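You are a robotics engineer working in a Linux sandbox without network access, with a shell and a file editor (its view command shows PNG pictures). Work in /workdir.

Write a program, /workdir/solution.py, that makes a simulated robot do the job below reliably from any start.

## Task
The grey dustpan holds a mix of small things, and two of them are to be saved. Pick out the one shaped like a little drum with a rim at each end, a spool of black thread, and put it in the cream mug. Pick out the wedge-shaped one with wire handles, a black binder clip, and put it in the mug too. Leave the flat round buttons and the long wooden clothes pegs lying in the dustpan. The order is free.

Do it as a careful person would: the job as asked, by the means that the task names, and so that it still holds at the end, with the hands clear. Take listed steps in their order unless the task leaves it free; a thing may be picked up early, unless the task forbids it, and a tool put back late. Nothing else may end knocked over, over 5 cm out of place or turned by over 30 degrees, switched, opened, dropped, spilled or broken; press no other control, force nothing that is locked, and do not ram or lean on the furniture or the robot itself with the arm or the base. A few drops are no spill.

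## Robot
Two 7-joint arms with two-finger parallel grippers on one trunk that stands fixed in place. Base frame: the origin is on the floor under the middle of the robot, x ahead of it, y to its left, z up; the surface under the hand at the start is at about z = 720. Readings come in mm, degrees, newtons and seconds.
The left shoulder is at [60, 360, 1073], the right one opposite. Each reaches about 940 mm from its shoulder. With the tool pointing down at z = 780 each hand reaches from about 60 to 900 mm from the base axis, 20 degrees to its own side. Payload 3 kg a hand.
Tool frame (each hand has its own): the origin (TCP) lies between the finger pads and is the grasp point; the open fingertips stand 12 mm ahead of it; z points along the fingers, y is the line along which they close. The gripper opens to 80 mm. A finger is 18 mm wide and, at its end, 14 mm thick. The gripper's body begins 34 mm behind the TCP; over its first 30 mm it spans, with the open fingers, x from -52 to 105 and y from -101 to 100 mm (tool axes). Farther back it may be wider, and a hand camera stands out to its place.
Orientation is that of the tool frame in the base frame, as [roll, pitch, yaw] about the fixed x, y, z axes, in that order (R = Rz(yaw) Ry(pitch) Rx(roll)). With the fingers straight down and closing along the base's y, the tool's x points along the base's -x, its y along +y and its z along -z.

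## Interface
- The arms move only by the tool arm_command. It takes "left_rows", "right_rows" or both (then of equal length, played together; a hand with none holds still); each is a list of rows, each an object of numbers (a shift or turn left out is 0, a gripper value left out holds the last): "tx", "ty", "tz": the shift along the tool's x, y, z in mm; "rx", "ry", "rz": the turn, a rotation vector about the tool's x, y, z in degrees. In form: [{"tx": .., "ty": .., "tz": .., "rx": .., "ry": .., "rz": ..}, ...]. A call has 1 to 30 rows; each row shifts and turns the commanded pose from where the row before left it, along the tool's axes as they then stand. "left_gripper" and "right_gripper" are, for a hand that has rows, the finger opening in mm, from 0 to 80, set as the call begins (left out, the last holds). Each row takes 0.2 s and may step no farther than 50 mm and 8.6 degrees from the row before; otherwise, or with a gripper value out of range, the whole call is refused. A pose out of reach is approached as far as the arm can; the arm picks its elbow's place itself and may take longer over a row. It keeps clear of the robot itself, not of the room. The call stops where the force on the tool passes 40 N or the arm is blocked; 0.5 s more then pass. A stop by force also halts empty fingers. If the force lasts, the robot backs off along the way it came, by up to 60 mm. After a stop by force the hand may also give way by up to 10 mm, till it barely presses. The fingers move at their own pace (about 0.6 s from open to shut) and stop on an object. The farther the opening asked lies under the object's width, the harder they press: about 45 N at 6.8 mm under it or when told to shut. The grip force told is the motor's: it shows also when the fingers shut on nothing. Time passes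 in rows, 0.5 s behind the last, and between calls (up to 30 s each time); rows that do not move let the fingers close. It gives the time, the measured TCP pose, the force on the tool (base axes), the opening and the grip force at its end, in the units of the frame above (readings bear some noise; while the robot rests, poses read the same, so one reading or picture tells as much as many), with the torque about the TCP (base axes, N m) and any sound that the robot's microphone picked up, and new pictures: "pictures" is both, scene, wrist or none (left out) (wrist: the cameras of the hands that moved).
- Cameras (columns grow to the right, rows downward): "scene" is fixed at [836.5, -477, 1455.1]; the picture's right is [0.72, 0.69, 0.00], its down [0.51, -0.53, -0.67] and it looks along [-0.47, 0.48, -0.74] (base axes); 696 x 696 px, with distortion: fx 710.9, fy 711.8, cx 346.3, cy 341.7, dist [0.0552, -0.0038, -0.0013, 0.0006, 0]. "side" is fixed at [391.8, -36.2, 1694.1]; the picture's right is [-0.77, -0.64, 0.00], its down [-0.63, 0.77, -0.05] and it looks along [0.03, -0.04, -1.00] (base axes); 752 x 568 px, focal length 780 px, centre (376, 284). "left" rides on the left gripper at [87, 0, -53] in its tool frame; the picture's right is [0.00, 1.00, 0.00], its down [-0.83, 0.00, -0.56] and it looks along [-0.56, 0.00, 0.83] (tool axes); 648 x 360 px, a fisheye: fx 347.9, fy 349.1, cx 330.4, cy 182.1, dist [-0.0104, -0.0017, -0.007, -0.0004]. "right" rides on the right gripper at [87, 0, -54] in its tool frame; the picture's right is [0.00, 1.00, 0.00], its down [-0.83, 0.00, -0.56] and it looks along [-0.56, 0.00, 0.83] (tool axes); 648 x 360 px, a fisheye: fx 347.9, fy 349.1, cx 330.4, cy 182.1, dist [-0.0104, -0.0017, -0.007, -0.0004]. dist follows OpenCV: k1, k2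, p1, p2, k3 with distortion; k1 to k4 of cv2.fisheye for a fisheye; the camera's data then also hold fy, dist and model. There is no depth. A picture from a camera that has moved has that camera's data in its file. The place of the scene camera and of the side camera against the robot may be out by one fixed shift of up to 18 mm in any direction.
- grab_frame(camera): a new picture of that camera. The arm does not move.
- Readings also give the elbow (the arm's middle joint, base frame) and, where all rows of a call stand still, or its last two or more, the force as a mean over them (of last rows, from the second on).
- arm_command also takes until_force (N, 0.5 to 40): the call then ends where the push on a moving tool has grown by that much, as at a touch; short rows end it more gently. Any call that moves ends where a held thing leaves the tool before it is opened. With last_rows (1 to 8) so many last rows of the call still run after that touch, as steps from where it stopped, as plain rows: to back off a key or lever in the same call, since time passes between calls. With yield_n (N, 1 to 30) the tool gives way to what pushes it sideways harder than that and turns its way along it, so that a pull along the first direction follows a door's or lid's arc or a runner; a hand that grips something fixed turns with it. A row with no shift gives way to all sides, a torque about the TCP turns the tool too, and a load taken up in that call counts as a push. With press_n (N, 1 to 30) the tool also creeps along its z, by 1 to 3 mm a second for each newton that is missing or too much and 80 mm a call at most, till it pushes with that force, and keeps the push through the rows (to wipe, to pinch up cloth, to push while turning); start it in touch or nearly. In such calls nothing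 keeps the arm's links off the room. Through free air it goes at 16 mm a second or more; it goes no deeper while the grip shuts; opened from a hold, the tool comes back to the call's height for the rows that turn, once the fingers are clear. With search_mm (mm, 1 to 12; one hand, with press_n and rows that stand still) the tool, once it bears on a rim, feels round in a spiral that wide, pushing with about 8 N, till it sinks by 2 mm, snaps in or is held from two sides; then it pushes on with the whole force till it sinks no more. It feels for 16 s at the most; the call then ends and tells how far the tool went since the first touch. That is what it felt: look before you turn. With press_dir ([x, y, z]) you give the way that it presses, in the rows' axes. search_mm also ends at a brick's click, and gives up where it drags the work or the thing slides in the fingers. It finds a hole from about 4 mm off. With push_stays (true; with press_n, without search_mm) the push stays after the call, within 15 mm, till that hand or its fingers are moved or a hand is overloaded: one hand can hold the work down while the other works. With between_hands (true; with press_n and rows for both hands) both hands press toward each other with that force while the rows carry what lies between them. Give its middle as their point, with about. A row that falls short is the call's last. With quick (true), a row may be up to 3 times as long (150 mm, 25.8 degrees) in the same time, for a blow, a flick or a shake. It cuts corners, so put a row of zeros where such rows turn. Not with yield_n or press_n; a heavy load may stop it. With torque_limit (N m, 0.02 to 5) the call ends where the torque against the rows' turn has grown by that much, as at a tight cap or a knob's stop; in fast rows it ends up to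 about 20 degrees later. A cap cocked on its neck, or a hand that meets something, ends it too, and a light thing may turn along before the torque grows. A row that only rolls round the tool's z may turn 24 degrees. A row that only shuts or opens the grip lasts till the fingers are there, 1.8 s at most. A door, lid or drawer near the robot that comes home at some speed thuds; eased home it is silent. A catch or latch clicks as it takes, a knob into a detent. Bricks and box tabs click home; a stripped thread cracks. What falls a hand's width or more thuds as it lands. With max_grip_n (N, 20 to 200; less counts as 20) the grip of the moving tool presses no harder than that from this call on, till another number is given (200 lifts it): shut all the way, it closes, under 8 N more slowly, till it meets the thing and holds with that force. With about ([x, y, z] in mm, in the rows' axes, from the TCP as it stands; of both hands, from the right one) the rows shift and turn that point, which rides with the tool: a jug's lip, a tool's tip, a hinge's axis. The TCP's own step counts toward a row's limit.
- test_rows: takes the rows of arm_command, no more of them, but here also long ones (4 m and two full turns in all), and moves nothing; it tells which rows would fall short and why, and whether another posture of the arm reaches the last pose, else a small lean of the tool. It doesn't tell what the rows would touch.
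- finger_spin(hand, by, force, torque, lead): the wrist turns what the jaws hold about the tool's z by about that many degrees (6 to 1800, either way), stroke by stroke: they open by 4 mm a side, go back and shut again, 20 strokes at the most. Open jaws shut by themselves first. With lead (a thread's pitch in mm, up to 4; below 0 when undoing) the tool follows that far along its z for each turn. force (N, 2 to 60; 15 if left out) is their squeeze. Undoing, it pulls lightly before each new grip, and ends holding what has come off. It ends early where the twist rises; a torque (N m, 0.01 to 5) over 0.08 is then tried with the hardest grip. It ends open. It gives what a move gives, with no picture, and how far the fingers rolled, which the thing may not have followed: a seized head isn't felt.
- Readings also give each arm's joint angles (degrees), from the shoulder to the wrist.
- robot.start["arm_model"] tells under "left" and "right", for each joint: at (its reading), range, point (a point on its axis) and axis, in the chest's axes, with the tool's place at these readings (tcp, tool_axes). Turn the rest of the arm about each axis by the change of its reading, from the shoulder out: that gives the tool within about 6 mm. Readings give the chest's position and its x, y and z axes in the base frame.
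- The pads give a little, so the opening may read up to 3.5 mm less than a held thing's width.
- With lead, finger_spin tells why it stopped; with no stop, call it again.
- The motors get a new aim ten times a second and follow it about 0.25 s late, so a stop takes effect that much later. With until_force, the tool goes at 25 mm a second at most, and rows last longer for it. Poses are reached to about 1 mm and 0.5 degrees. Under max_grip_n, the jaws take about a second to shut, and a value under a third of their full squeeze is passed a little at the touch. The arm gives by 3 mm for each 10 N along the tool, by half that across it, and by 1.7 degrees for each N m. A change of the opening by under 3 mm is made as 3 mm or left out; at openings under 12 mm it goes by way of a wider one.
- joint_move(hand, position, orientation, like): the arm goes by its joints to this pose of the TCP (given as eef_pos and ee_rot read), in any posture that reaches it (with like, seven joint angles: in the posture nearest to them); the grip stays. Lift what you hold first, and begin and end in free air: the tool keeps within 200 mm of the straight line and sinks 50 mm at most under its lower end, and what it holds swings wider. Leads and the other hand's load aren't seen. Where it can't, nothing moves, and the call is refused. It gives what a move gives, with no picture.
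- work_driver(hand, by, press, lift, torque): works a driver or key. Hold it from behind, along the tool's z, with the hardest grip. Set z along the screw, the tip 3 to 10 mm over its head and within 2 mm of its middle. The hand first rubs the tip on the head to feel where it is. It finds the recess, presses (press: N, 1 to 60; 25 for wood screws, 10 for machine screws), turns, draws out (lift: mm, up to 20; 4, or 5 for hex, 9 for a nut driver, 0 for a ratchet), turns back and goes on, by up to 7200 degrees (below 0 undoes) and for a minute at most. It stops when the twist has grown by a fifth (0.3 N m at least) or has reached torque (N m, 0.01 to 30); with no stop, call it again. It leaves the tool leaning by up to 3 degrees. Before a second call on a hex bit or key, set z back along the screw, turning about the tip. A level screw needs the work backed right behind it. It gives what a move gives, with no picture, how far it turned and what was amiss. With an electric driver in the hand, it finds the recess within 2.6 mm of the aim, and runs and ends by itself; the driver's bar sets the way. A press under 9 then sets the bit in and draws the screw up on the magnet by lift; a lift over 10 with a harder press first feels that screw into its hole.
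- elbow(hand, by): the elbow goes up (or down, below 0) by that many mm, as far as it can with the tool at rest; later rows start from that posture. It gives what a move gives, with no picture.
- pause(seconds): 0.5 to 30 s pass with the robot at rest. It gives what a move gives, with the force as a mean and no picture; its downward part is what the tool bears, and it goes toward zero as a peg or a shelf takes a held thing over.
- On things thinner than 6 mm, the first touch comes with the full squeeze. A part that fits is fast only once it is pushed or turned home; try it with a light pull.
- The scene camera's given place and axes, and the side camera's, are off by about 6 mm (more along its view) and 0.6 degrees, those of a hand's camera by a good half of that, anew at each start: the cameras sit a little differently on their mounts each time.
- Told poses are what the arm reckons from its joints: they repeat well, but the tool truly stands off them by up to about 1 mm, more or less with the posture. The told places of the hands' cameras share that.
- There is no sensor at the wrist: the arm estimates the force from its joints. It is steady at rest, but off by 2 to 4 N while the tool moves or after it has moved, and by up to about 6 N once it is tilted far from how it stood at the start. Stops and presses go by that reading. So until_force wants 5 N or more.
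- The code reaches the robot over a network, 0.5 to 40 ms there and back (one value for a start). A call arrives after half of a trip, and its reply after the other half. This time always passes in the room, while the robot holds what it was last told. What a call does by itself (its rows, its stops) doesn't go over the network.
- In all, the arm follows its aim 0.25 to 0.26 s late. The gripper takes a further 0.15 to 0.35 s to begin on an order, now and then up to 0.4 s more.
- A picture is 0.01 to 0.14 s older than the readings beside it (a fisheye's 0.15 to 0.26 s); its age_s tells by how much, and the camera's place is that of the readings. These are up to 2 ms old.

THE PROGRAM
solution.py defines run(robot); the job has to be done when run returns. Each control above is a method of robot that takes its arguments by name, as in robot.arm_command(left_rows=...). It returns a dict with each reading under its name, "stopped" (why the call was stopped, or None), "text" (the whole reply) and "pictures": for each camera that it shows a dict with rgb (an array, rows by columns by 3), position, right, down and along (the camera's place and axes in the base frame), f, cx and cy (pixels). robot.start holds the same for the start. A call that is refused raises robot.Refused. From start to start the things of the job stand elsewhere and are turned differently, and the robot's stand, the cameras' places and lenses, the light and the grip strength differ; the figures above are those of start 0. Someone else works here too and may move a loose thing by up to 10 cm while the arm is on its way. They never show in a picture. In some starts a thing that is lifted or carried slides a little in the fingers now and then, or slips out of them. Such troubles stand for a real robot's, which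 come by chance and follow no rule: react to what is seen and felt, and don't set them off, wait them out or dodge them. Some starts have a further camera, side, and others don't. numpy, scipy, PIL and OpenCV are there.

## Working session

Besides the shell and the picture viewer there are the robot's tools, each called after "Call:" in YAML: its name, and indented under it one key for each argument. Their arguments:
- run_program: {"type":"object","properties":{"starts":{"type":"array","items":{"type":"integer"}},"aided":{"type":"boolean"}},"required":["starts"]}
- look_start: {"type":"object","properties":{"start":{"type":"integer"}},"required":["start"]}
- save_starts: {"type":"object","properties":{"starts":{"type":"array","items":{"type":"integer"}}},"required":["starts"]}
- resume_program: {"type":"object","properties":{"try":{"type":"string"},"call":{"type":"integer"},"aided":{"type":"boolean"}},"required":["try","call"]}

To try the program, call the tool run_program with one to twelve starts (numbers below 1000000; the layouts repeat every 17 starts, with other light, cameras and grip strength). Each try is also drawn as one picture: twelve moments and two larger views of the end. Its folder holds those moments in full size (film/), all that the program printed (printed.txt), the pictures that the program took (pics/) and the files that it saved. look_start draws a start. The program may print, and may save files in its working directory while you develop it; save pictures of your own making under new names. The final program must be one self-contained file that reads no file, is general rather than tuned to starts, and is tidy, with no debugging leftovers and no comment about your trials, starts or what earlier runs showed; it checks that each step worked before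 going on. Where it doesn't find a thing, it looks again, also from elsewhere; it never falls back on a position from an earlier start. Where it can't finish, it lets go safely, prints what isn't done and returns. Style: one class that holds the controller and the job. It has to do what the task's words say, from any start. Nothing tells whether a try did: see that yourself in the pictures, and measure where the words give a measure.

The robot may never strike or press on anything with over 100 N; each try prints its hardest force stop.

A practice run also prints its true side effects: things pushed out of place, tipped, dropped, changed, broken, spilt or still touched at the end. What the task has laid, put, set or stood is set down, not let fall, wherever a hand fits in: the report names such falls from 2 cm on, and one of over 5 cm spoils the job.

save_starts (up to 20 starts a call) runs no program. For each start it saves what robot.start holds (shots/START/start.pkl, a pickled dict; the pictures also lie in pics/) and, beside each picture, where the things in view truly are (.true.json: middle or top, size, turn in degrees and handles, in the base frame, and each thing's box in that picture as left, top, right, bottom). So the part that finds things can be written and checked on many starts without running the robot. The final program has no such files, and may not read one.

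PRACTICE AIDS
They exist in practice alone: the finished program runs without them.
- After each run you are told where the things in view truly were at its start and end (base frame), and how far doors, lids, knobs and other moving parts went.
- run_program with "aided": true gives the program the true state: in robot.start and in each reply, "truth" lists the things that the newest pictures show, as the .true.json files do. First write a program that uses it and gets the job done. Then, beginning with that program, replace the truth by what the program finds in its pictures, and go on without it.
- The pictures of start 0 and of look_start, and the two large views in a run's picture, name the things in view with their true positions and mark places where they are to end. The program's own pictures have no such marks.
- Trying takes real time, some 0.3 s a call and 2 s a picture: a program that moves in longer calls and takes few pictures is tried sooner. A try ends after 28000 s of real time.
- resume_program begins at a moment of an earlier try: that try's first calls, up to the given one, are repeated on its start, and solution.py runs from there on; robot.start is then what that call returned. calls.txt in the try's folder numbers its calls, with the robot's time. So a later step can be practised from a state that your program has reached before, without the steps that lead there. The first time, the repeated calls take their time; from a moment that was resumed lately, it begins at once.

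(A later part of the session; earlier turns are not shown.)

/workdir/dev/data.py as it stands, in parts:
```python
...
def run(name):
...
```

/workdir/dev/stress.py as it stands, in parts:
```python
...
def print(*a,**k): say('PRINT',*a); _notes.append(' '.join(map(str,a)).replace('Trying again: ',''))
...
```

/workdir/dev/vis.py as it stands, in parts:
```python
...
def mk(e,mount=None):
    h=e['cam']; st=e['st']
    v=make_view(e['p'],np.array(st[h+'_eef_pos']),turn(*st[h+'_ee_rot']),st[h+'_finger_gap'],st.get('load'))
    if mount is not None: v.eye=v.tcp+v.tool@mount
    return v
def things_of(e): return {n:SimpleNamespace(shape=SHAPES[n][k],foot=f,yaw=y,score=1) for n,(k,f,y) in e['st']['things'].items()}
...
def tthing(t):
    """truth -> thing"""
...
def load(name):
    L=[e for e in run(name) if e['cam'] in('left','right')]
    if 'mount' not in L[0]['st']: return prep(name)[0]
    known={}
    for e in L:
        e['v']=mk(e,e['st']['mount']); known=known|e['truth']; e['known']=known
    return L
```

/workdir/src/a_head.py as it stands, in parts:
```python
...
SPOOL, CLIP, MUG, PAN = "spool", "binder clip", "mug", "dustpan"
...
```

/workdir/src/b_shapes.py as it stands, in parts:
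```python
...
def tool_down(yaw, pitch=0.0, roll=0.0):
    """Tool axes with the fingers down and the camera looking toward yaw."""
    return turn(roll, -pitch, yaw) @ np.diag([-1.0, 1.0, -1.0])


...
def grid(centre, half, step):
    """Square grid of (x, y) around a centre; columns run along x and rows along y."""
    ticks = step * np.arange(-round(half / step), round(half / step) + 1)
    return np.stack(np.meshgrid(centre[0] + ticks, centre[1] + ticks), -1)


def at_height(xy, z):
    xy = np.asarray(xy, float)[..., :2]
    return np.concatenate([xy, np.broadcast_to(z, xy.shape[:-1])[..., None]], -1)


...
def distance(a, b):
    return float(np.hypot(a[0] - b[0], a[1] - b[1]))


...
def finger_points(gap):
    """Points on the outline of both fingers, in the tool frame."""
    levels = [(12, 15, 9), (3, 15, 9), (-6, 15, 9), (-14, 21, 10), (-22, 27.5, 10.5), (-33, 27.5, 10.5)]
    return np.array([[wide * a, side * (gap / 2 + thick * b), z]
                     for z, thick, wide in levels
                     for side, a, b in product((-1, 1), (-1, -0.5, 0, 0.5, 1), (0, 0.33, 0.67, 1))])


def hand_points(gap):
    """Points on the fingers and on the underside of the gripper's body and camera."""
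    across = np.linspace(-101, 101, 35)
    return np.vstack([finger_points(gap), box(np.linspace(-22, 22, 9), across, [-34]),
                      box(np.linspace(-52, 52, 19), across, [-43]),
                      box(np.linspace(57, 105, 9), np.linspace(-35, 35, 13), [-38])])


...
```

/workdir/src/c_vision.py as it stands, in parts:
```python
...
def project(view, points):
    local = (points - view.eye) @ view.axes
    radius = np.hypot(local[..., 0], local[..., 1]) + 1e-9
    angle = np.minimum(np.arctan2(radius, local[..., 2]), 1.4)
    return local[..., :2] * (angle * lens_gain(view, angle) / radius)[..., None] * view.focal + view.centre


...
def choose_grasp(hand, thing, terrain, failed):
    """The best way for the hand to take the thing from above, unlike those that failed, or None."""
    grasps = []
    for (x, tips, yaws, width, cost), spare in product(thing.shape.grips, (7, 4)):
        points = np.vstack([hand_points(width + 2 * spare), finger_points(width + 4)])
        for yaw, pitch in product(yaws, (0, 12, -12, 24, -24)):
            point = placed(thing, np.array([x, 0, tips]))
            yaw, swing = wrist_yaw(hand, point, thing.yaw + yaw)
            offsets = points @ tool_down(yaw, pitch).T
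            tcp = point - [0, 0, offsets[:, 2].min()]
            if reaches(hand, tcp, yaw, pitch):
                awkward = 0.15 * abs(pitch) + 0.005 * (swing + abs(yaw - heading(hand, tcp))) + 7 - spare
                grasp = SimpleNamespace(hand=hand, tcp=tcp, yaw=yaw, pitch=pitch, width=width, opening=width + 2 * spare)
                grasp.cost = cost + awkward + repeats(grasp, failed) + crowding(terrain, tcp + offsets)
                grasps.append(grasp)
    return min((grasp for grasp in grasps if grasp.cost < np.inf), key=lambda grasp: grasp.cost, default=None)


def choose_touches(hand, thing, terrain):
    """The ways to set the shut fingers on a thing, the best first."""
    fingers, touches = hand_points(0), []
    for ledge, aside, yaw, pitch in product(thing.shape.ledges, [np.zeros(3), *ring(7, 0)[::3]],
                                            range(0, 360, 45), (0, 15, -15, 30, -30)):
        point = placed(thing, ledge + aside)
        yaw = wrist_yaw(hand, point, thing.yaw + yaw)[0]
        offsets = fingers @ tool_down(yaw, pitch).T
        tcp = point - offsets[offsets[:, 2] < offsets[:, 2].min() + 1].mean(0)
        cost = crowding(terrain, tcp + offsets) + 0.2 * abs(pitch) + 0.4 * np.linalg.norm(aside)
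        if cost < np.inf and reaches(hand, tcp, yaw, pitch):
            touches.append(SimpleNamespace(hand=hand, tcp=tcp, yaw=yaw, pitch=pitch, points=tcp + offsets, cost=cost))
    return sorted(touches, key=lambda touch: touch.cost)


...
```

```bash
cd /workdir/dev && for f in build.sh log_job.py stress.py smoke.py ep.py crop.py vis.py data.py b2.py t8b.py t14.py; do echo "=== $f"; cat $f; done; ls ../runs
```

```text
=== build.sh
#!/bin/bash
cd /workdir; python3 - "$@" <<'P'
import sys
parts=[open(f'src/{f}.py').read().strip('\n') for f in ('a_head','b_shapes','c_vision','d_job')]
open('solution.py','w').write('\n\n\n'.join(parts)+'\n'+''.join(open(f'dev/{f}.py').read() for f in sys.argv[1:]))
P
python3 -m py_compile solution.py && wc -l solution.py
=== log_job.py


# ================= dev only
import pickle, time
_log=[]; _txt=open('log.txt','w'); _job=[None]
def say(*a): _txt.write(' '.join(map(str,('%.1f'%_job[0].state['time'],*a)))+'\n'); _txt.flush()
def _fmt(t):
    if t is None: return 'None'
    k=[id(x) for x in SHAPES[t.shape.name]].index(id(t.shape))
    return '%s%d %s yaw %.0f score %.2f'%(t.shape.name,k,np.round(t.foot,1),t.yaw,t.score)
def _wrap(name,show):
    f=globals()[name]
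    def g(*a,**k):
        t=time.process_time(); r=f(*a,**k); say(' ',name,show(a,r),'(%.1fs)'%(time.process_time()-t)); return r
    globals()[name]=g
_ns=lambda r: None if r is None else {k:(np.round(v,1).tolist() if not isinstance(v,str) else v) for k,v in vars(r).items() if k!='points'}
_wrap('identify',lambda a,r:'%s views %s half %d -> %s'%(a[1],[v.n for v in a[0]],a[3],_fmt(r)))
_wrap('mug_content',lambda a,r:'view %d %s'%(a[0].n,r))
_wrap('camera_mount',lambda a,r:r)
_wrap('choose_release',lambda a,r:_ns(r))
_wrap('choose_drag',lambda a,r:_ns(r))
_wrap('free_spot',lambda a,r:r)
class LogJob(Job):
    def __init__(s,robot):
        super().__init__(robot); _job[0]=s
        grab=robot.grab_frame
        class R:
            def __getattr__(_,k): return getattr(robot,k)
            def grab_frame(_,camera):
                s.reply=grab(camera=camera); return s.reply
        s.robot=R()
    def look(s,hand):
        v=super().look(hand); v.n=len(_log)
        import inspect as I
        tag=[f.function for f in I.stack() if f.function!='look'][0]
        p=dict(s.reply['pictures'][hand]); p['rgb']=cv2.imencode('.png',p['rgb'])[1]
        st={k:x for k,x in s.state.items() if k not in('pictures','text','arm_model','truth')}
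        st['load']=s.held.points if s.held else None; st['mount']=s.mounts.get(hand)
        st['things']={n:([id(x) for x in SHAPES[n]].index(id(t.shape)),t.foot,t.yaw) for n,t in s.things.items()}
        _log.append((tag,hand,p,st,s.reply.get('truth'))); return v
    def move(s,hand,tcp,yaw=None,pitch=0.0,step=40.0,**o):
        r=super().move(hand,tcp,yaw,pitch,step,**o); q,Q=s.pose(hand)
        ang=0 if yaw is None else np.degrees(Rotation.from_matrix(Q.T@tool_down(yaw,pitch)).magnitude())
        e=np.linalg.norm(q-tcp)
        say(hand,'move',np.round(tcp,1),None if yaw is None else round(yaw),pitch,'err %.1f %.1f'%(e,ang),'gap',s.gap(hand),'F',s.state[hand+'_contact_force'],'' if r else 'STOP',('OFF' if r and (e>3 or ang>2) else ''))
        return r
    def recheck(s,v,t):
        r=super().recheck(v,t); say('  recheck view',v.n,_fmt(t),'->','KEPT' if r is t else _fmt(r),'' if r and r is not t else '%.2f'%refine(screened([v],t.shape.name,s.things),t,t.foot[2],.3).score); return r
    def grasp(s,g,t):
        say('GRASP',_ns(g)); return super().grasp(g,t)
    def command(s,hand,rows,opening=None,**o):
        try: r=super().command(hand,rows,opening,**o)
        except RuntimeError as e: say('SLIP',s.pose(hand)[0]); raise
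        if not any(rows): say('grip',opening,s.gap(hand),s.state[hand+'_grip_force'])
        return r
    def run(s):
        try: super().run()
        finally:
            pickle.dump(_log,open('log.pkl','wb')); print('time %.0f pictures %d cpu %.0f'%(s.state['time'],len(_log),time.process_time()))
def run(robot): LogJob(robot).run()
=== stress.py

# ================= dev only: drop things in awkward places
_print=print
def print(*a,**k): say('PRINT',*a); _notes.append(' '.join(map(str,a)).replace('Trying again: ',''))
_notes=[]; _eps=[]
DROPS={CLIP:6,SPOOL:4}
ATTEMPTS=34
class Stress(LogJob):
    def __init__(s,robot):
        super().__init__(robot); s.n={CLIP:0,SPOOL:0}; s.truth={}
        s.rng=np.random.default_rng(int(abs(robot.start['left_eef_pos'][0]*1000+time.time()))%2**31)
    def look(s,hand):
        v=super().look(hand)
        for t in s.reply.get('truth') or []: s.truth[t['name']]=t
        return v
    def pick(s,name):
        t=s.truth.get('thread spool' if name==SPOOL else name)
        if t: say('TRUTH',name,t['centre'],'yaw',t['yaw'],'tilt',t.get('tilt'),t['foot_top_z'])
        return super().pick(name)
    def deliver(s):
        name,hand=s.held.name,s.held.hand
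        if s.n[name]>=DROPS[name]: return super().deliver()
        s.n[name]+=1; r=s.rng; pan=s.things[PAN]; mode=r.choice(['pan','wall','corner','lip','table'],p=[.3,.25,.15,.1,.2])
        sg=r.choice([-1,1])
        if mode=='pan': p=[r.uniform(-50,70),r.uniform(-90,90)]
        elif mode=='wall': p=[r.uniform(-20,70),sg*r.uniform(88,100)] if r.random()<.5 else [r.uniform(62,76),r.uniform(-90,90)]
        elif mode=='corner': p=[r.uniform(60,76),sg*r.uniform(85,100)]
        elif mode=='lip': p=[r.uniform(-105,-65),r.uniform(-90,90)]
        p=placed(pan,np.array([*p,0])) if mode!='table' else pan.foot+(s.things[MUG].foot-pan.foot)*r.uniform(.5,.72)+[r.uniform(-40,40),0,0]
        z=885 if mode=='table' or (mode=='pan' and r.random()<.7) else 815 if name==SPOOL else 795
        if distance(p,s.things[MUG].foot)<190: z=885
        yaw=heading(hand,p)+r.uniform(-100,60)*SIDE[hand]; pitch=r.choice([0,-25]) if z==885 else 0
        mid=(s.held.points@tool_down(yaw,pitch).T); mid=(mid.max(0)+mid.min(0))/2
        tcp=drawn_in(hand,at_height(p-mid,z),yaw,pitch)
        s.travel(hand,at_height(tcp,CARRY_Z),yaw,pitch); s.move(hand,tcp,step=15)
        say('DROP',name,s.n[name],mode,np.round(tcp),pitch); _notes.append('| %s:'%mode)
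        s.held=None; s.last_place=tcp; s.failed=[]; s.command(hand,[{}]*8,50); s.rise(hand)
    def run(s):
        try: Job.run(s)
        finally:
            pickle.dump(_log,open('log.pkl','wb')); _print('time %.0f pictures %d cpu %.0f'%(s.state['time'],len(_log),time.process_time()),s.n,len(_notes))
            open('notes.txt','w').write('\n'.join(_notes))
def run(robot): Stress(robot).run()
=== smoke.py
# replays recorded pictures by nearest pose; catches plain coding errors
import sys,os,pickle,numpy as np,cv2
from scipy.spatial.transform import Rotation as Ro
L=pickle.load(open('/workdir/runs/009_start15/log.pkl','rb'))
os.makedirs('/tmp/smoke',exist_ok=True); os.chdir('/tmp/smoke')
class Robot:
    class Refused(Exception): pass
    def __init__(s):
        s.st=dict(L[0][3]); s.st.update(stopped=None,left_eef_pos=[590,160,1075],right_eef_pos=[520,-240,1064],left_ee_rot=[180,0,180],right_ee_rot=[180,0,180]); s.start=dict(s.st); s.n=0; s.k=0; s.w=[31,16.6]
    def arm_command(s,**k):
        s.n+=1
        if s.n>int(sys.argv[1]): print('smoke ok'); os._exit(0)
        for h in('left','right'):
            p=np.array(s.st[h+'_eef_pos'],float); R=Ro.from_euler('xyz',s.st[h+'_ee_rot'],degrees=True)
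            for r in k.get(h+'_rows',[]):
                p=p+R.apply([r.get(a,0) for a in('tx','ty','tz')]); R=R*Ro.from_rotvec([r.get(a,0) for a in('rx','ry','rz')],degrees=True)
            s.st[h+'_eef_pos']=p; s.st[h+'_ee_rot']=R.as_euler('xyz',degrees=True)
            if h+'_gripper' in k: s.st[h+'_finger_gap']=k[h+'_gripper'] or (31 if p[2]<745 else 16.6)
        return dict(s.st)
    def pause(s,seconds): return dict(s.st)
    def grab_frame(s,camera):
        R=Ro.from_euler('xyz',s.st[camera+'_ee_rot'],degrees=True)
        d=lambda i:np.linalg.norm(np.array(L[i][3][camera+'_eef_pos'])-s.st[camera+'_eef_pos'])+100*(Ro.from_euler('xyz',L[i][3][camera+'_ee_rot'],degrees=True)*R.inv()).magnitude()+1e4*(L[i][1]!=camera)+.5*abs(i-s.k)
        s.k=min(range(len(L)),key=d); p=dict(L[s.k][2]); p['rgb']=cv2.imdecode(p['rgb'],1)
        return dict(s.st,pictures={camera:p},truth=L[s.k][4])
G={}; exec(compile(open('/workdir/solution.py').read(),'solution.py','exec'),G); G['run'](Robot())
=== ep.py
import sys,re
# condensed log: ep.py run [t0 t1]
t0,t1=(float(sys.argv[2]),float(sys.argv[3])) if len(sys.argv)>2 else (0,1e9)
last=None
for l in open(f'/workdir/runs/{sys.argv[1]}/log.txt'):
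    t=float(l.split()[0]) if l[0].isdigit() else 0
    if not t0<=t<=t1: continue
    if ' move ' in l and 'STOP' not in l and 'OFF' not in l: continue
    if re.search(r'identify (dustpan|mug)|half 18 -> None|camera_mount|choose_release|half 110 -> spool',l): continue
    l=re.sub(r' \(\d+\.\ds\)','',l.rstrip()); l=l.replace('binder clip','clip').replace('identify ','').replace("'",'').replace('Trying again: ','').replace('PRINT','!!')
    l=re.sub(r'\s+',' ',l); l=re.sub(r'recheck view (\d+) .* ->',r'recheck \1 ->',l); l=re.sub(r'(\d+)\.\d\b(?=[ ,\]])',r'\1',l)
    print(l[:150])
=== crop.py
from vis import *
# crop.py name half run:idx ...   (name: truth name to centre on)
name,half=sys.argv[1].replace('_',' '),int(sys.argv[2]); ims=[]; C={}
for a in sys.argv[3:]:
    r,i=a.split(':')[:2]; n=a.split(':')[2].replace('_',' ') if a.count(':')>1 else name
    if r not in C: C={r:run(r)}
    L=C[r]; e=L[int(i)]; K={}
    for x in L[:int(i)+1]: K|=x['truth']
    v=mk(e,e['st']['mount']); c=np.array(K[n]['centre'],float) if n!='mug' else tthing(K[n]).foot+[0,0,40]
    u,w=project(v,c); s=150/half
    im=cv2.warpAffine(e['p']['rgb'][...,::-1],np.array([[s,0,150-s*u],[0,s,150-s*w]]),(300,300),flags=cv2.INTER_CUBIC)
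    im=(255*(im/255.)**.8).astype(np.uint8); cv2.putText(im,a[4:].replace('start','')[:12]+' '+e['tag'][:5],(2,12),0,.45,(0,255,0),1); ims.append(im)
while len(ims)%5 and len(ims)>5: ims.append(ims[0]*0)
cv2.imwrite('m.png',np.vstack([np.hstack(ims[i:i+5]) for i in range(0,len(ims),5)]))
=== vis.py
import sys,time,os,pickle
sys.path.insert(0,'/workdir/dev')
from data import run,mont
for f in ('a_head','b_shapes','c_vision'): exec(open(f'/workdir/src/{f}.py').read())
np.set_printoptions(suppress=True,precision=2,linewidth=170)
NM={'thread spool':SPOOL,'binder clip':CLIP,'mug':MUG,'dustpan':PAN}
def mk(e,mount=None):
    h=e['cam']; st=e['st']
    v=make_view(e['p'],np.array(st[h+'_eef_pos']),turn(*st[h+'_ee_rot']),st[h+'_finger_gap'],st.get('load'))
    if mount is not None: v.eye=v.tcp+v.tool@mount
    return v
def things_of(e): return {n:SimpleNamespace(shape=SHAPES[n][k],foot=f,yaw=y,score=1) for n,(k,f,y) in e['st']['things'].items()}
def prep(name):
    L=[e for e in run(name) if e['cam'] in('left','right')]
    cal={h:camera_mount([mk(e) for e in L if e['cam']==h][0]) for h in {e['cam'] for e in L}}
    known={}
    for e in L:
        e['v']=mk(e,cal[e['cam']]); known=known|e['truth']; e['known']=known
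    return L,cal
def tfoot(t):
    c=np.array(t['centre'],float); a=np.radians(t['yaw']); u=np.array([np.cos(a),np.sin(a),0]); c[2]=t['foot_top_z'][0]
    if t['name']=='mug': return c-19*u,t['yaw']
    if t['name']=='dustpan': return c+63*u,t['yaw']-180
    if t['name']=='binder clip' and t['tilt']<15: return c+16*np.array([u[1],-u[0],0]),t['yaw']-90
    return c,0
def overlay(e,things,half=None,scale=2):
    im=cv2.resize(e['p']['rgb'][...,::-1],None,fx=scale,fy=scale,interpolation=cv2.INTER_CUBIC); im=(255*(im/255.)**.7).astype(np.uint8)
    for t in things:
        for c,_,_ in t.shape.parts:
            uv=(project(e['v'],t.foot+c@turn(z=t.yaw).T)+.5)*scale-.5
            cv2.polylines(im,[cv2.convexHull((uv*16).astype(np.int32))],True,(0,255,0),1,cv2.LINE_AA,4)
    if half:
        u,v=project(e['v'],things[0].foot+[0,0,things[0].shape.level])*scale
        im=cv2.warpAffine(im,np.array([[1,0,half-round(u)],[0,1,half-round(v)]],float),(2*half,2*half))
    return im
def tthing(t):
    """truth -> thing"""
    n=NM[t['name']]; f,y=tfoot(t); k=0; f[2]=720 if f[2]<722 else 723.5
    if n==CLIP:
        if t['tilt']<25: f[:2]-=1.2*np.array([np.cos(np.radians(y)),np.sin(np.radians(y))])
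        elif t['foot_top_z'][1]-t['foot_top_z'][0]>45: k,y=1,t['yaw']-90
        else: k,y=2,t['yaw']-90
    if n==SPOOL and t['tilt']>45: k,y=1,t['yaw']+90
    return SimpleNamespace(shape=SHAPES[n][k],foot=f,yaw=y,score=1,k=k)
def load(name):
    L=[e for e in run(name) if e['cam'] in('left','right')]
    if 'mount' not in L[0]['st']: return prep(name)[0]
    known={}
    for e in L:
        e['v']=mk(e,e['st']['mount']); known=known|e['truth']; e['known']=known
    return L
=== data.py
from viewu import *
import os
def run(name):
    L=pickle.load(open(f'/workdir/runs/{name}/log.pkl','rb')); out=[]
    for tag,c,p,st,tr in L:
        p=dict(p); p['rgb']=cv2.imdecode(p['rgb'],1)
        out.append(dict(tag=tag if tag!='look' else None,cam=c,p=p,st=st,truth={t['name']:t for t in tr or []},all=tr))
    if any(e['tag'] is None for e in out):
        import re
        for l in open(f'/workdir/runs/{name}/log.txt'):
            m=re.search(r'views \[([\d, ]+)\]',l)
            if m:
                I=[int(x) for x in m[1].split(',')]
                for i in I: out[i]['tag']=out[i]['tag'] or {1:'deliver',2:'overview',3:'close_views'}[len(I)]
            m=re.search(r'mug_content view (\d+)',l)
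            if m: out[int(m[1])]['tag']='in_mug'
            m=re.search(r'recheck view (\d+) (\w+)',l)
            if m: out[int(m[1])]['tag']='deliver' if m[2][:3]=='mug' else 'approach'
        for e in out: e['tag']=e['tag'] or 'other'
    return out
=== b2.py
# benchmark of clip/spool candidates with cached groups; usage: b2.py variant
from vis import *
from bench import groups,aimpoint
from multiprocessing import Pool
cv2.setNumThreads(1)
def cases(r):
    L=load(r); seen=set(); out=[]
    for tag,i,E in groups(L):
        if tag not in('overview','close_views') or E[0]['st']['load'] is not None: continue
        c=aimpoint(E); K=E[-1]['known']; th=things_of(E[-1]); pan=th.get(PAN)
        if pan is None: pan=identify([e['v'] for e in E],PAN,c,165,{})
        if 'binder clip' not in K or pan is None: continue
        t=tthing(K['binder clip']); half=165 if tag=='overview' else 25
        inside=np.abs(t.foot[:2]-c).max()<half and any('binder clip' in e['truth'] for e in E) and K['binder clip']['centre'][2]<760 and distance(t.foot,tthing(K['mug']).foot)>40 if 'mug' in K else np.abs(t.foot[:2]-c).max()<half
        key=(tag,E[0]['cam'],*np.round(c/60),*np.round(t.foot[:2]/30)*inside)
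        if key in seen: continue
        seen.add(key)
        others={NM[k]:tthing(K[k]) for k in ('mug','thread spool') if k in K}
        idx=lambda t:(t.shape.name,[id(x) for x in SHAPES[t.shape.name]].index(id(t.shape)),t.foot,t.yaw)
        out.append(dict(name=f'{r[4:]}:{i}',tag=tag[:4],c=c,half=half,inside=inside,t=idx(t),things=[idx(x) for x in (pan,*others.values())],run=r,idx=list(range(i,i+len(E))),K={k:v['centre'] for k,v in K.items()}))
    return out
if __name__=='__main__':
    old=pickle.load(open('cases.pkl','rb')) if os.path.exists('cases.pkl') else {}
    with Pool(2) as p:
        for r,o in zip(sys.argv[1:],p.imap(cases,sys.argv[1:])): old[r]=o; print(r,len(o),sum(c['inside'] for c in o))
    pickle.dump(old,open('cases.pkl','wb'))
=== t8b.py
from vis import *
rng=np.random.default_rng(0)
R={}; SH=float(os.environ["SH"])
for r in sys.argv[1:]:
    L=load(r); cnt={}
    for i,e in enumerate(L):
        t=e['tag']; K=e['truth']
        if t=='approach' or t.startswith('hover'):
            n=min([k for k in('binder clip','thread spool') if k in K],key=lambda k:distance(K[k]['centre'],e['v'].tcp),default=None)
            if n is None or distance(K[n]['centre'],e['v'].tcp)>30: continue
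            key=n+str(tthing(K[n]).k)
        elif t in('deliver','in_mug','inside') or t[:8] in('over mug','near mug','in mouth'):
            n='mug'; K=e['known']
            if distance(tthing(K[n]).foot,e['v'].tcp)>70: continue
            key='mug '+('in' if t[:3] in('in_','ins') else 'high' if e['v'].tcp[2]>870 else 'low')
        else: continue
        cnt[key]=cnt.get(key,0)+1
        if cnt[key]>3: continue
        th=tthing(K[n]); g=refine([e['v']],altered(th,foot=th.foot+[1.5,-1.5,0]),th.foot[2],SH); neg=[]
        for k in range(14):
            a=rng.uniform(0,360); f=th.foot+turn(z=a)[:,0]*rng.uniform(22,70); neg.append(refine([e['v']],altered(th,foot=f),f[2],SH).score)
        R.setdefault(key,[]).append((g.score,max(neg),distance(g.foot,th.foot)))
for k,v in sorted(R.items()):
    v=np.array(v); print(k,'\n pos',np.sort(v[:,0]),'\n neg',np.sort(v[:,1])[::-1][:8],'\n err',np.sort(v[:,2])[::-1][:8])
=== t14.py
from vis import *
L=load('011_start3'); pan=tthing(L[1]['known']['dustpan']); print(pan.foot,pan.yaw)
out=[]
for i,e in enumerate(L[:130]):
    v=e['v']; xs=np.arange(-125,-45,.25); 
    for y0 in (-30,45):
        P=pan.foot+np.stack(np.broadcast_arrays(xs[None,:],y0+np.arange(-8,9,2)[:,None],3.5),-1)
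        b,w,_,seen=sample(v,P)
        if not seen.all() or np.linalg.norm(v.eye-P[4,160])>300: continue
        d=np.gradient(cv2.GaussianBlur(b.mean(0)[None],(0,0),3)[0]); k=170+d[170:].argmax(); dw=np.gradient(cv2.GaussianBlur(w.mean(0)[None],(0,0),3)[0]); k2=dw[:150].argmin()
        ex=v.eye[0]-pan.foot[0]; h=v.eye[2]-723.5
        out.append(((xs[k]-ex)/h,xs[k],(xs[k2]-ex)/h,xs[k2]))
out=np.array(sorted(out)); print(out[::max(1,len(out)//22)].round(2).tolist())
002_start0
003_start0
004_start2
005_start1
005_start3
005_start4
005_start5
005_start6
005_start7
005_start8
005_start9
006_start4
007_start10
007_start11
007_start4
007_start7
008_start12
008_start13
008_start14
008_start15
009_start12
009_start13
009_start14
009_start15
010_start1
010_start16
010_start3
010_start5
010_start6
010_start8
011_start1
011_start16
011_start3
011_start5
011_start6
011_start8
```

```bash
cd /workdir && python3 - <<'P'
import re
s=open('src/c_vision.py').read()
s=s.replace("""            offsets = points @ tool_down(yaw, pitch).T
            tcp = point - [0, 0, offsets[:, 2].min()]
""","""            offsets = points @ tool_down(yaw, pitch).T
            tcp = point - [0, 0, fingertips(yaw, pitch)[2]]
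""")
s=s.replace("""        tcp = point - offsets[offsets[:, 2] < offsets[:, 2].min() + 1].mean(0)
""","""        tcp = point - fingertips(yaw, pitch)
""")
open('src/c_vision.py','w').write(s)
s=open('src/b_shapes.py').read()
s=s.replace('''def hand_points(gap):''','''def fingertips(yaw, pitch):
    """The lowest place on the shut fingers, from the TCP, in base axes."""
    return tool_down(yaw, pitch) @ [9 * np.sign(pitch) * -1, 0, 12]


def hand_points(gap):''')
open('src/b_shapes.py','w').write(s)
P
cd dev && python3 - <<'P'
from vis import *
for p in (-30,-12,0,12,30):
    o=finger_points(0)@tool_down(40,p).T
    print(p,o[o[:,2]<o[:,2].min()+.5].mean(0),fingertips(40,p), (hand_points(0)@tool_down(40,p).T)[:,2].min())
P
```

```text
-30 [  1.37   1.15 -14.89] [-10.57  -8.87  -5.89] -14.892304845413264
-12 [  4.83   4.05 -13.61] [-8.65 -7.26 -9.87] -13.608976426165501
0 [ -0.   0. -12.] [  0.   0. -12.] -12.0
12 [ -4.83  -4.05 -13.61] [ 8.65  7.26 -9.87] -13.608976426165501
30 [ -1.37  -1.15 -14.89] [10.57  8.87 -5.89] -19.59103465619133
```

View /workdir/start0/pics/000_scene.png

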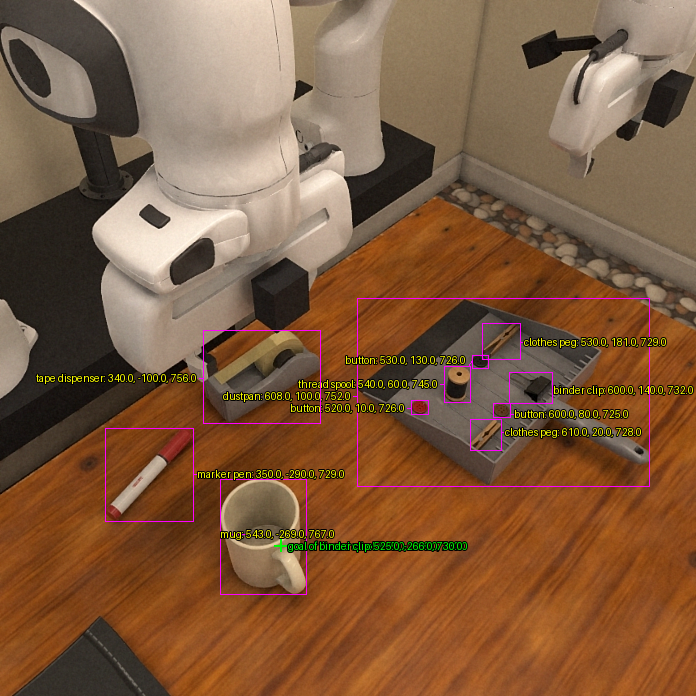

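```bash
cd /workdir && sed -i 's/9 \* np.sign(pitch) \* -1, 0, 12/9 * np.sign(pitch), 0, 12/' src/b_shapes.py && cd dev && python3 - <<'P'
from vis import *
for p in (-30,-12,0,12,30):
    o=finger_points(0)@tool_down(40,p).T
    print(p,o[o[:,2]<o[:,2].min()+.5].mean(0),fingertips(40,p))
P
cd /workdir && dev/build.sh && OMP_NUM_THREADS=1 timeout 500 python3 -u dev/smoke.py 45 | tail -5
```

```text
-30 [  1.37   1.15 -14.89] [  1.37   1.15 -14.89]
-12 [  4.83   4.05 -13.61] [  4.83   4.05 -13.61]
0 [ -0.   0. -12.] [  0.   0. -12.]
12 [ -4.83  -4.05 -13.61] [ -4.83  -4.05 -13.61]
30 [ -1.37  -1.15 -14.89] [ -1.37  -1.15 -14.89]
965 solution.py
The spool and the binder clip are in the mug.
```

Call:
run_program:
  starts: [101,102,103]

```text
start 101: the program ran to its end; ended at 224 s after 83 calls; force stops 0; side effects: none; picture: runs/012_start101/film.png
truly, at the start (base frame, mm): thread spool middle [590.0, 110.0, 745.0], turned 90.0 degrees; mug middle [638.0, -209.0, 767.0], turned -170.0 degrees; binder clip middle [650.0, 190.0, 732.0], turned 90.0 degrees; marker pen middle [400.0, -240.0, 729.0], turned 102.0 degrees; tape dispenser middle [390.0, -50.0, 756.0], turned 82.0 degrees; button middle [570.0, 60.0, 726.0], turned 90.0 degrees; clothes peg middle [580.0, 231.0, 729.0], turned 90.0 degrees; clothes peg middle [660.0, 70.0, 728.0], turned 90.0 degrees; button middle [580.0, 180.0, 726.0], turned 90.0 degrees; dustpan middle [658.0, 150.0, 752.0], turned -180.0 degrees
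truly, at the end (base frame, mm): thread spool middle [658.0, -193.0, 747.0], turned -86.0 degrees; mug middle [638.0, -209.0, 767.0], turned -170.0 degrees; binder clip middle [658.0, -208.0, 735.0], turned 46.0 degrees; marker pen middle [400.0, -240.0, 729.0], turned 102.0 degrees; clothes peg middle [580.0, 231.0, 729.0], turned 90.0 degrees
truly, parts that move: M pouch zip pull turns from 0 (shut) to 175 (open) degrees: -0 at the start, -0 to -0 on the way, -0 at the end; M pouch zip slider slides from 191 (shut) to 0 (open) mm: 0 at the start, 0 to 0 on the way, 0 at the end; L pouch zip pull turns from 0 (shut) to 175 (open) degrees: -0 at the start, -0 to -0 on the way, -0 at the end; L pouch zip slider slides from 191 (shut) to 0 (open) mm: 0 at the start, 0 to 0 on the way, 0 at the end
Trying again: the binder clip seems to have moved.
The spool and the binder clip are in the mug.

start 102: the program ran to its end; ended at 125 s after 51 calls; force stops 0; side effects: none; picture: runs/012_start102/film.png
truly, at the start (base frame, mm): thread spool middle [540.0, 60.0, 745.0], turned 90.0 degrees; mug middle [543.0, -269.0, 767.0], turned -12.0 degrees; binder clip middle [600.0, 140.0, 732.0], turned 90.0 degrees; clothes peg middle [530.0, 181.0, 729.0], turned 90.0 degrees; dustpan middle [608.0, 100.0, 752.0], turned -180.0 degrees; button middle [530.0, 130.0, 726.0], turned 90.0 degrees; button middle [600.0, 80.0, 725.0], turned 90.0 degrees; clothes peg middle [610.0, 20.0, 728.0], turned 90.0 degrees; button middle [520.0, 10.0, 726.0], turned 90.0 degrees; marker pen middle [350.0, -290.0, 729.0], turned 102.0 degrees
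truly, at the end (base frame, mm): thread spool middle [507.0, -264.0, 754.0], turned 104.0 degrees; mug middle [542.0, -269.0, 767.0], turned -12.0 degrees; binder clip middle [520.0, -266.0, 735.0], turned 101.0 degrees; marker pen middle [350.0, -290.0, 729.0], turned 102.0 degrees; clothes peg middle [530.0, 181.0, 729.0], turned 90.0 degrees
truly, parts that move: M pouch zip pull turns from 0 (shut) to 175 (open) degrees: -0 at the start, -0 to -0 on the way, -0 at the end; M pouch zip slider slides from 191 (shut) to 0 (open) mm: 0 at the start, 0 to 0 on the way, 0 at the end
The spool and the binder clip are in the mug.

start 103: the program ran to its end; ended at 137 s after 53 calls; force stops 0; side effects: none; picture: runs/012_start103/film.png
truly, at the start (base frame, mm): thread spool middle [590.0, 60.0, 745.0], turned 90.0 degrees; mug middle [614.0, -165.0, 767.0], turned -150.0 degrees; binder clip middle [650.0, 140.0, 732.0], turned 90.0 degrees; clothes peg middle [580.0, 181.0, 729.0], turned 90.0 degrees; button middle [580.0, 130.0, 726.0], turned 90.0 degrees; dustpan middle [658.0, 100.0, 752.0], turned -180.0 degrees; button middle [570.0, 10.0, 726.0], turned 90.0 degrees; clothes peg middle [660.0, 20.0, 728.0], turned 90.0 degrees; marker pen middle [400.0, -290.0, 729.0], turned 102.0 degrees; tape dispenser middle [390.0, -100.0, 756.0], turned 82.0 degrees; button middle [650.0, 80.0, 725.0], turned 90.0 degrees
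truly, at the end (base frame, mm): thread spool middle [618.0, -150.0, 741.0], turned 165.0 degrees; mug middle [614.0, -165.0, 767.0], turned -150.0 degrees; binder clip middle [627.0, -160.0, 735.0], turned 59.0 degrees; marker pen middle [400.0, -290.0, 729.0], turned 102.0 degrees
truly, parts that move: M pouch zip pull turns from 0 (shut) to 175 (open) degrees: -0 at the start, -0 to -0 on the way, -0 at the end; M pouch zip slider slides from 191 (shut) to 0 (open) mm: 0 at the start, 0 to 0 on the way, 0 at the end; L pouch zip pull turns from 0 (shut) to 175 (open) degrees: -0 at the start, -0 to -0 on the way, -0 at the end; L pouch zip slider slides from 191 (shut) to 0 (open) mm: 0 at the start, 0 to 0 on the way, 0 at the end
The spool and the binder clip are in the mug.
```

```bash
cd /workdir/dev && cat > t20.py <<'P'
from vis import *
import glob
out=[]
for r in sorted(os.listdir('../runs')):
    if not os.path.exists(f'../runs/{r}/log.pkl') or r[:3] in('010','002','003','004'): continue
    try: L=run(r)
    except Exception as ex: print(r,'ERR',ex); continue
    K={}
    for i,e in enumerate(L):
        K|=e['truth']
        if e['tag'] in('in_mug','inside') and 'things' in e['st']:
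            m=things_of(e)[MUG]; tm=tthing(K['mug'])
            ins={n:(n in K and distance(K[n]['centre'],tm.foot)<38) for n in('binder clip','thread spool')}
            out.append(dict(name=f'{r}:{i}',e=e,mug=(m.foot,m.yaw),ins=ins,K=dict(K)))
            print(r,i,ins,e['cam'],e['st'][e['cam']+'_ee_rot'])
pickle.dump(out,open('mugviews.pkl','wb'))
P
python3 t20.py
```

```text
007_start7 58 {'binder clip': True, 'thread spool': False} right [180.0, -33.0, -165.2]
008_start12 26 {'binder clip': True, 'thread spool': False} right [-179.9, -32.9, -170.5]
008_start14 10 {'binder clip': True, 'thread spool': False} right [-179.9, -33.1, -161.3]
008_start15 77 {'binder clip': False, 'thread spool': False} right [179.7, -32.9, -75.4]
008_start15 144 {'binder clip': False, 'thread spool': True} right [-179.9, -33.1, -75.5]
009_start12 10 {'binder clip': True, 'thread spool': False} right [-179.8, -32.9, -170.3]
009_start12 23 {'binder clip': True, 'thread spool': True} right [-179.7, -32.8, -170.5]
009_start13 18 {'binder clip': True, 'thread spool': False} right [179.7, -33.1, -70.8]
009_start13 25 {'binder clip': True, 'thread spool': True} right [179.9, -33.1, -70.8]
009_start14 10 {'binder clip': True, 'thread spool': False} right [179.9, -33.3, -161.3]
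009_start14 17 {'binder clip': True, 'thread spool': True} right [-179.9, -33.0, -161.5]
009_start15 10 {'binder clip': True, 'thread spool': False} right [179.9, -32.8, -75.4]
009_start15 17 {'binder clip': True, 'thread spool': True} right [179.8, -32.9, -75.5]
011_start1 20 {'binder clip': False, 'thread spool': False} right [179.9, -33.1, -160.4]
011_start1 25 {'binder clip': False, 'thread spool': False} right [180.0, -32.9, -160.5]
011_start1 26 {'binder clip': False, 'thread spool': False} right [179.7, -32.9, -69.7]
011_start1 33 {'binder clip': False, 'thread spool': False} right [179.9, -32.9, -160.5]
011_start1 34 {'binder clip': False, 'thread spool': False} right [179.6, -32.9, -70.0]
011_start1 41 {'binder clip': False, 'thread spool': False} right [179.8, -32.7, -160.4]
011_start1 42 {'binder clip': False, 'thread spool': False} right [179.6, -33.0, -69.9]
011_start1 49 {'binder clip': False, 'thread spool': False} right [179.8, -33.1, -159.7]
011_start1 50 {'binder clip': False, 'thread spool': False} right [180.0, -33.1, -70.4]
011_start1 57 {'binder clip': False, 'thread spool': False} right [179.7, -32.6, -159.8]
011_start1 58 {'binder clip': False, 'thread spool': False} right [179.7, -32.9, -70.0]
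011_start1 65 {'binder clip': False, 'thread spool': False} right [179.8, -33.0, -160.0]
011_start1 66 {'binder clip': False, 'thread spool': False} right [-179.9, -32.8, -70.3]
011_start1 73 {'binder clip': False, 'thread spool': False} right [-179.8, -33.1, -160.3]
011_start1 74 {'binder clip': False, 'thread spool': False} right [179.8, -33.2, -69.9]
011_start1 81 {'binder clip': False, 'thread spool': False} right [-179.9, -32.8, -160.4]
011_start1 82 {'binder clip': False, 'thread spool': False} right [-180.0, -33.0, -70.2]
011_start1 89 {'binder clip': False, 'thread spool': False} right [179.9, -32.9, -160.3]
011_start1 90 {'binder clip': False, 'thread spool': False} right [179.9, -33.0, -69.7]
011_start1 97 {'binder clip': False, 'thread spool': False} right [-179.6, -32.8, -160.0]
011_start1 98 {'binder clip': False, 'thread spool': False} right [179.9, -32.8, -69.8]
011_start1 105 {'binder clip': False, 'thread spool': False} right [-179.8, -33.1, -160.0]
011_start1 106 {'binder clip': False, 'thread spool': False} right [-179.6, -33.0, -70.0]
011_start1 113 {'binder clip': False, 'thread spool': False} right [179.9, -32.8, -159.7]
011_start1 114 {'binder clip': False, 'thread spool': False} right [-179.9, -33.0, -69.9]
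011_start1 121 {'binder clip': False, 'thread spool': False} right [179.9, -33.3, -159.5]
011_start1 122 {'binder clip': False, 'thread spool': False} right [-179.9, -33.1, -70.0]
011_start1 129 {'binder clip': False, 'thread spool': False} right [-179.9, -33.0, -159.5]
011_start1 130 {'binder clip': False, 'thread spool': False} right [-179.8, -33.1, -70.0]
011_start1 137 {'binder clip': False, 'thread spool': False} right [179.8, -33.0, -159.3]
011_start1 138 {'binder clip': False, 'thread spool': False} right [179.9, -33.4, -70.0]
011_start1 145 {'binder clip': False, 'thread spool': False} right [179.8, -32.8, -160.0]
011_start1 146 {'binder clip': False, 'thread spool': False} right [179.8, -33.3, -69.5]
011_start1 153 {'binder clip': False, 'thread spool': False} right [-179.7, -33.1, -159.7]
011_start1 154 {'binder clip': False, 'thread spool': False} right [-180.0, -33.0, -69.7]
011_start1 161 {'binder clip': False, 'thread spool': False} right [179.8, -33.0, -159.3]
011_start1 162 {'binder clip': False, 'thread spool': False} right [-179.7, -33.0, -69.7]
011_start1 169 {'binder clip': False, 'thread spool': False} right [-179.7, -32.9, -159.7]
011_start1 170 {'binder clip': False, 'thread spool': False} right [179.7, -32.9, -69.5]
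011_start1 177 {'binder clip': False, 'thread spool': False} right [179.9, -33.2, -159.3]
011_start1 178 {'binder clip': False, 'thread spool': False} right [-179.9, -32.9, -69.8]
011_start1 185 {'binder clip': False, 'thread spool': False} right [179.5, -33.4, -159.2]
011_start1 186 {'binder clip': False, 'thread spool': False} right [-179.9, -33.4, -70.1]
011_start1 193 {'binder clip': False, 'thread spool': False} right [179.9, -32.9, -159.3]
011_start1 194 {'binder clip': False, 'thread spool': False} right [179.9, -33.1, -69.6]
011_start1 201 {'binder clip': False, 'thread spool': False} right [-179.9, -33.2, -159.9]
011_start1 202 {'binder clip': False, 'thread spool': False} right [-179.8, -33.1, -69.6]
011_start1 209 {'binder clip': False, 'thread spool': False} right [179.9, -33.0, -159.7]
011_start1 210 {'binder clip': False, 'thread spool': False} right [179.9, -33.2, -69.6]
011_start1 217 {'binder clip': False, 'thread spool': False} right [179.9, -33.3, -159.4]
011_start1 218 {'binder clip': False, 'thread spool': False} right [179.9, -32.7, -69.5]
011_start1 225 {'binder clip': False, 'thread spool': False} right [179.8, -32.9, -159.4]
011_start1 226 {'binder clip': False, 'thread spool': False} right [179.9, -33.1, -69.7]
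011_start1 233 {'binder clip': False, 'thread spool': False} right [179.8, -32.6, -159.6]
011_start1 234 {'binder clip': False, 'thread spool': False} right [179.8, -32.9, -69.5]
011_start1 241 {'binder clip': False, 'thread spool': False} right [179.9, -33.1, -159.4]
011_start1 242 {'binder clip': False, 'thread spool': False} right [-179.8, -33.0, -69.9]
011_start1 249 {'binder clip': False, 'thread spool': False} right [180.0, -32.9, -159.8]
011_start1 250 {'binder clip': False, 'thread spool': False} right [179.9, -32.8, -69.5]
011_start1 257 {'binder clip': False, 'thread spool': False} right [179.7, -33.0, -158.9]
011_start1 258 {'binder clip': False, 'thread spool': False} right [-179.9, -33.2, -69.9]
011_start1 265 {'binder clip': False, 'thread spool': False} right [-179.9, -33.3, -160.0]
011_start1 266 {'binder clip': False, 'thread spool': False} right [-179.9, -33.1, -69.8]
011_start1 273 {'binder clip': False, 'thread spool': False} right [-179.9, -33.1, -160.0]
011_start1 274 {'binder clip': False, 'thread spool': False} right [179.9, -33.3, -69.4]
011_start1 281 {'binder clip': False, 'thread spool': False} right [-179.7, -33.1, -159.8]
011_start1 282 {'binder clip': False, 'thread spool': False} right [-180.0, -33.1, -69.6]
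011_start16 68 {'binder clip': False, 'thread spool': False} right [179.9, -32.7, -165.5]
011_start16 69 {'binder clip': False, 'thread spool': False} right [179.6, -32.9, -75.7]
011_start16 76 {'binder clip': False, 'thread spool': False} right [-179.8, -32.9, -166.0]
011_start16 77 {'binder clip': False, 'thread spool': False} right [179.7, -33.2, -75.1]
011_start16 84 {'binder clip': False, 'thread spool': False} right [179.8, -32.7, -165.5]
011_start16 85 {'binder clip': False, 'thread spool': False} right [179.8, -33.2, -75.4]
011_start16 92 {'binder clip': False, 'thread spool': False} right [-179.6, -32.9, -165.7]
011_start16 93 {'binder clip': False, 'thread spool': False} right [179.8, -32.9, -75.6]
011_start16 100 {'binder clip': False, 'thread spool': False} right [-179.8, -33.3, -165.6]
011_start16 101 {'binder clip': False, 'thread spool': False} right [180.0, -33.0, -75.5]
011_start16 108 {'binder clip': False, 'thread spool': False} right [179.9, -32.9, -165.5]
011_start16 109 {'binder clip': False, 'thread spool': False} right [179.7, -33.0, -75.4]
011_start16 124 {'binder clip': True, 'thread spool': False} right [-180.0, -32.9, -165.3]
011_start16 165 {'binder clip': True, 'thread spool': True} right [179.9, -33.1, -165.3]
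011_start3 161 {'binder clip': False, 'thread spool': False} right [-179.6, -33.2, -123.0]
011_start3 162 {'binder clip': False, 'thread spool': False} right [-179.9, -32.8, -77.5]
011_start3 193 {'binder clip': False, 'thread spool': False} right [179.9, -33.3, -122.6]
011_start3 194 {'binder clip': False, 'thread spool': False} right [179.9, -32.7, -77.3]
011_start5 174 {'binder clip': False, 'thread spool': False} right [-179.9, -33.0, -166.8]
011_start6 8 {'binder clip': False, 'thread spool': False} right [179.5, -33.2, -163.9]
011_start6 111 {'binder clip': False, 'thread spool': False} right [-179.6, -32.9, -164.6]
011_start6 112 {'binder clip': False, 'thread spool': False} right [179.8, -33.0, -74.4]
011_start8 216 {'binder clip': False, 'thread spool': False} right [180.0, -33.0, -167.3]
011_start8 217 {'binder clip': False, 'thread spool': False} right [-179.8, -32.6, -77.5]
```

```bash
cd /workdir/dev && cat > t21.py <<'P'
from vis import *
M=pickle.load(open('mugviews.pkl','rb'))
seen=set(); keep=[]
for m in M:
    key=(m['name'].split(':')[0],tuple(m['ins'].values()),round(m['e']['st']['right_ee_rot'][2]/20))
    if key in seen: continue
    seen.add(key); keep.append(m)
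pickle.dump(keep,open('mugviews.pkl','wb'))
ims=[]
for m in keep:
    e=m['e']; v=mk(e,e['st']['mount']); f=m['mug'][0]
    cells=grid(f,45,.45); px=project(v,at_height(cells,735)).astype(np.float32)
    im=cv2.remap(e['p']['rgb'][...,::-1].copy(),px,None,cv2.INTER_CUBIC); im=(255*(im/255.)**.7).astype(np.uint8)
    cv2.putText(im,m['name'][2:].replace('_start',' ')+' '+''.join(c for c,b in zip('CS',m['ins'].values()) if b),(2,12),0,.45,(0,255,0),1); ims.append(im)
while len(ims)%7: ims.append(ims[0]*0)
cv2.imwrite('m.png',np.vstack([np.hstack(ims[i:i+7]) for i in range(0,len(ims),7)])); print(len(keep))
P
python3 t21.py
```

```text
27
```

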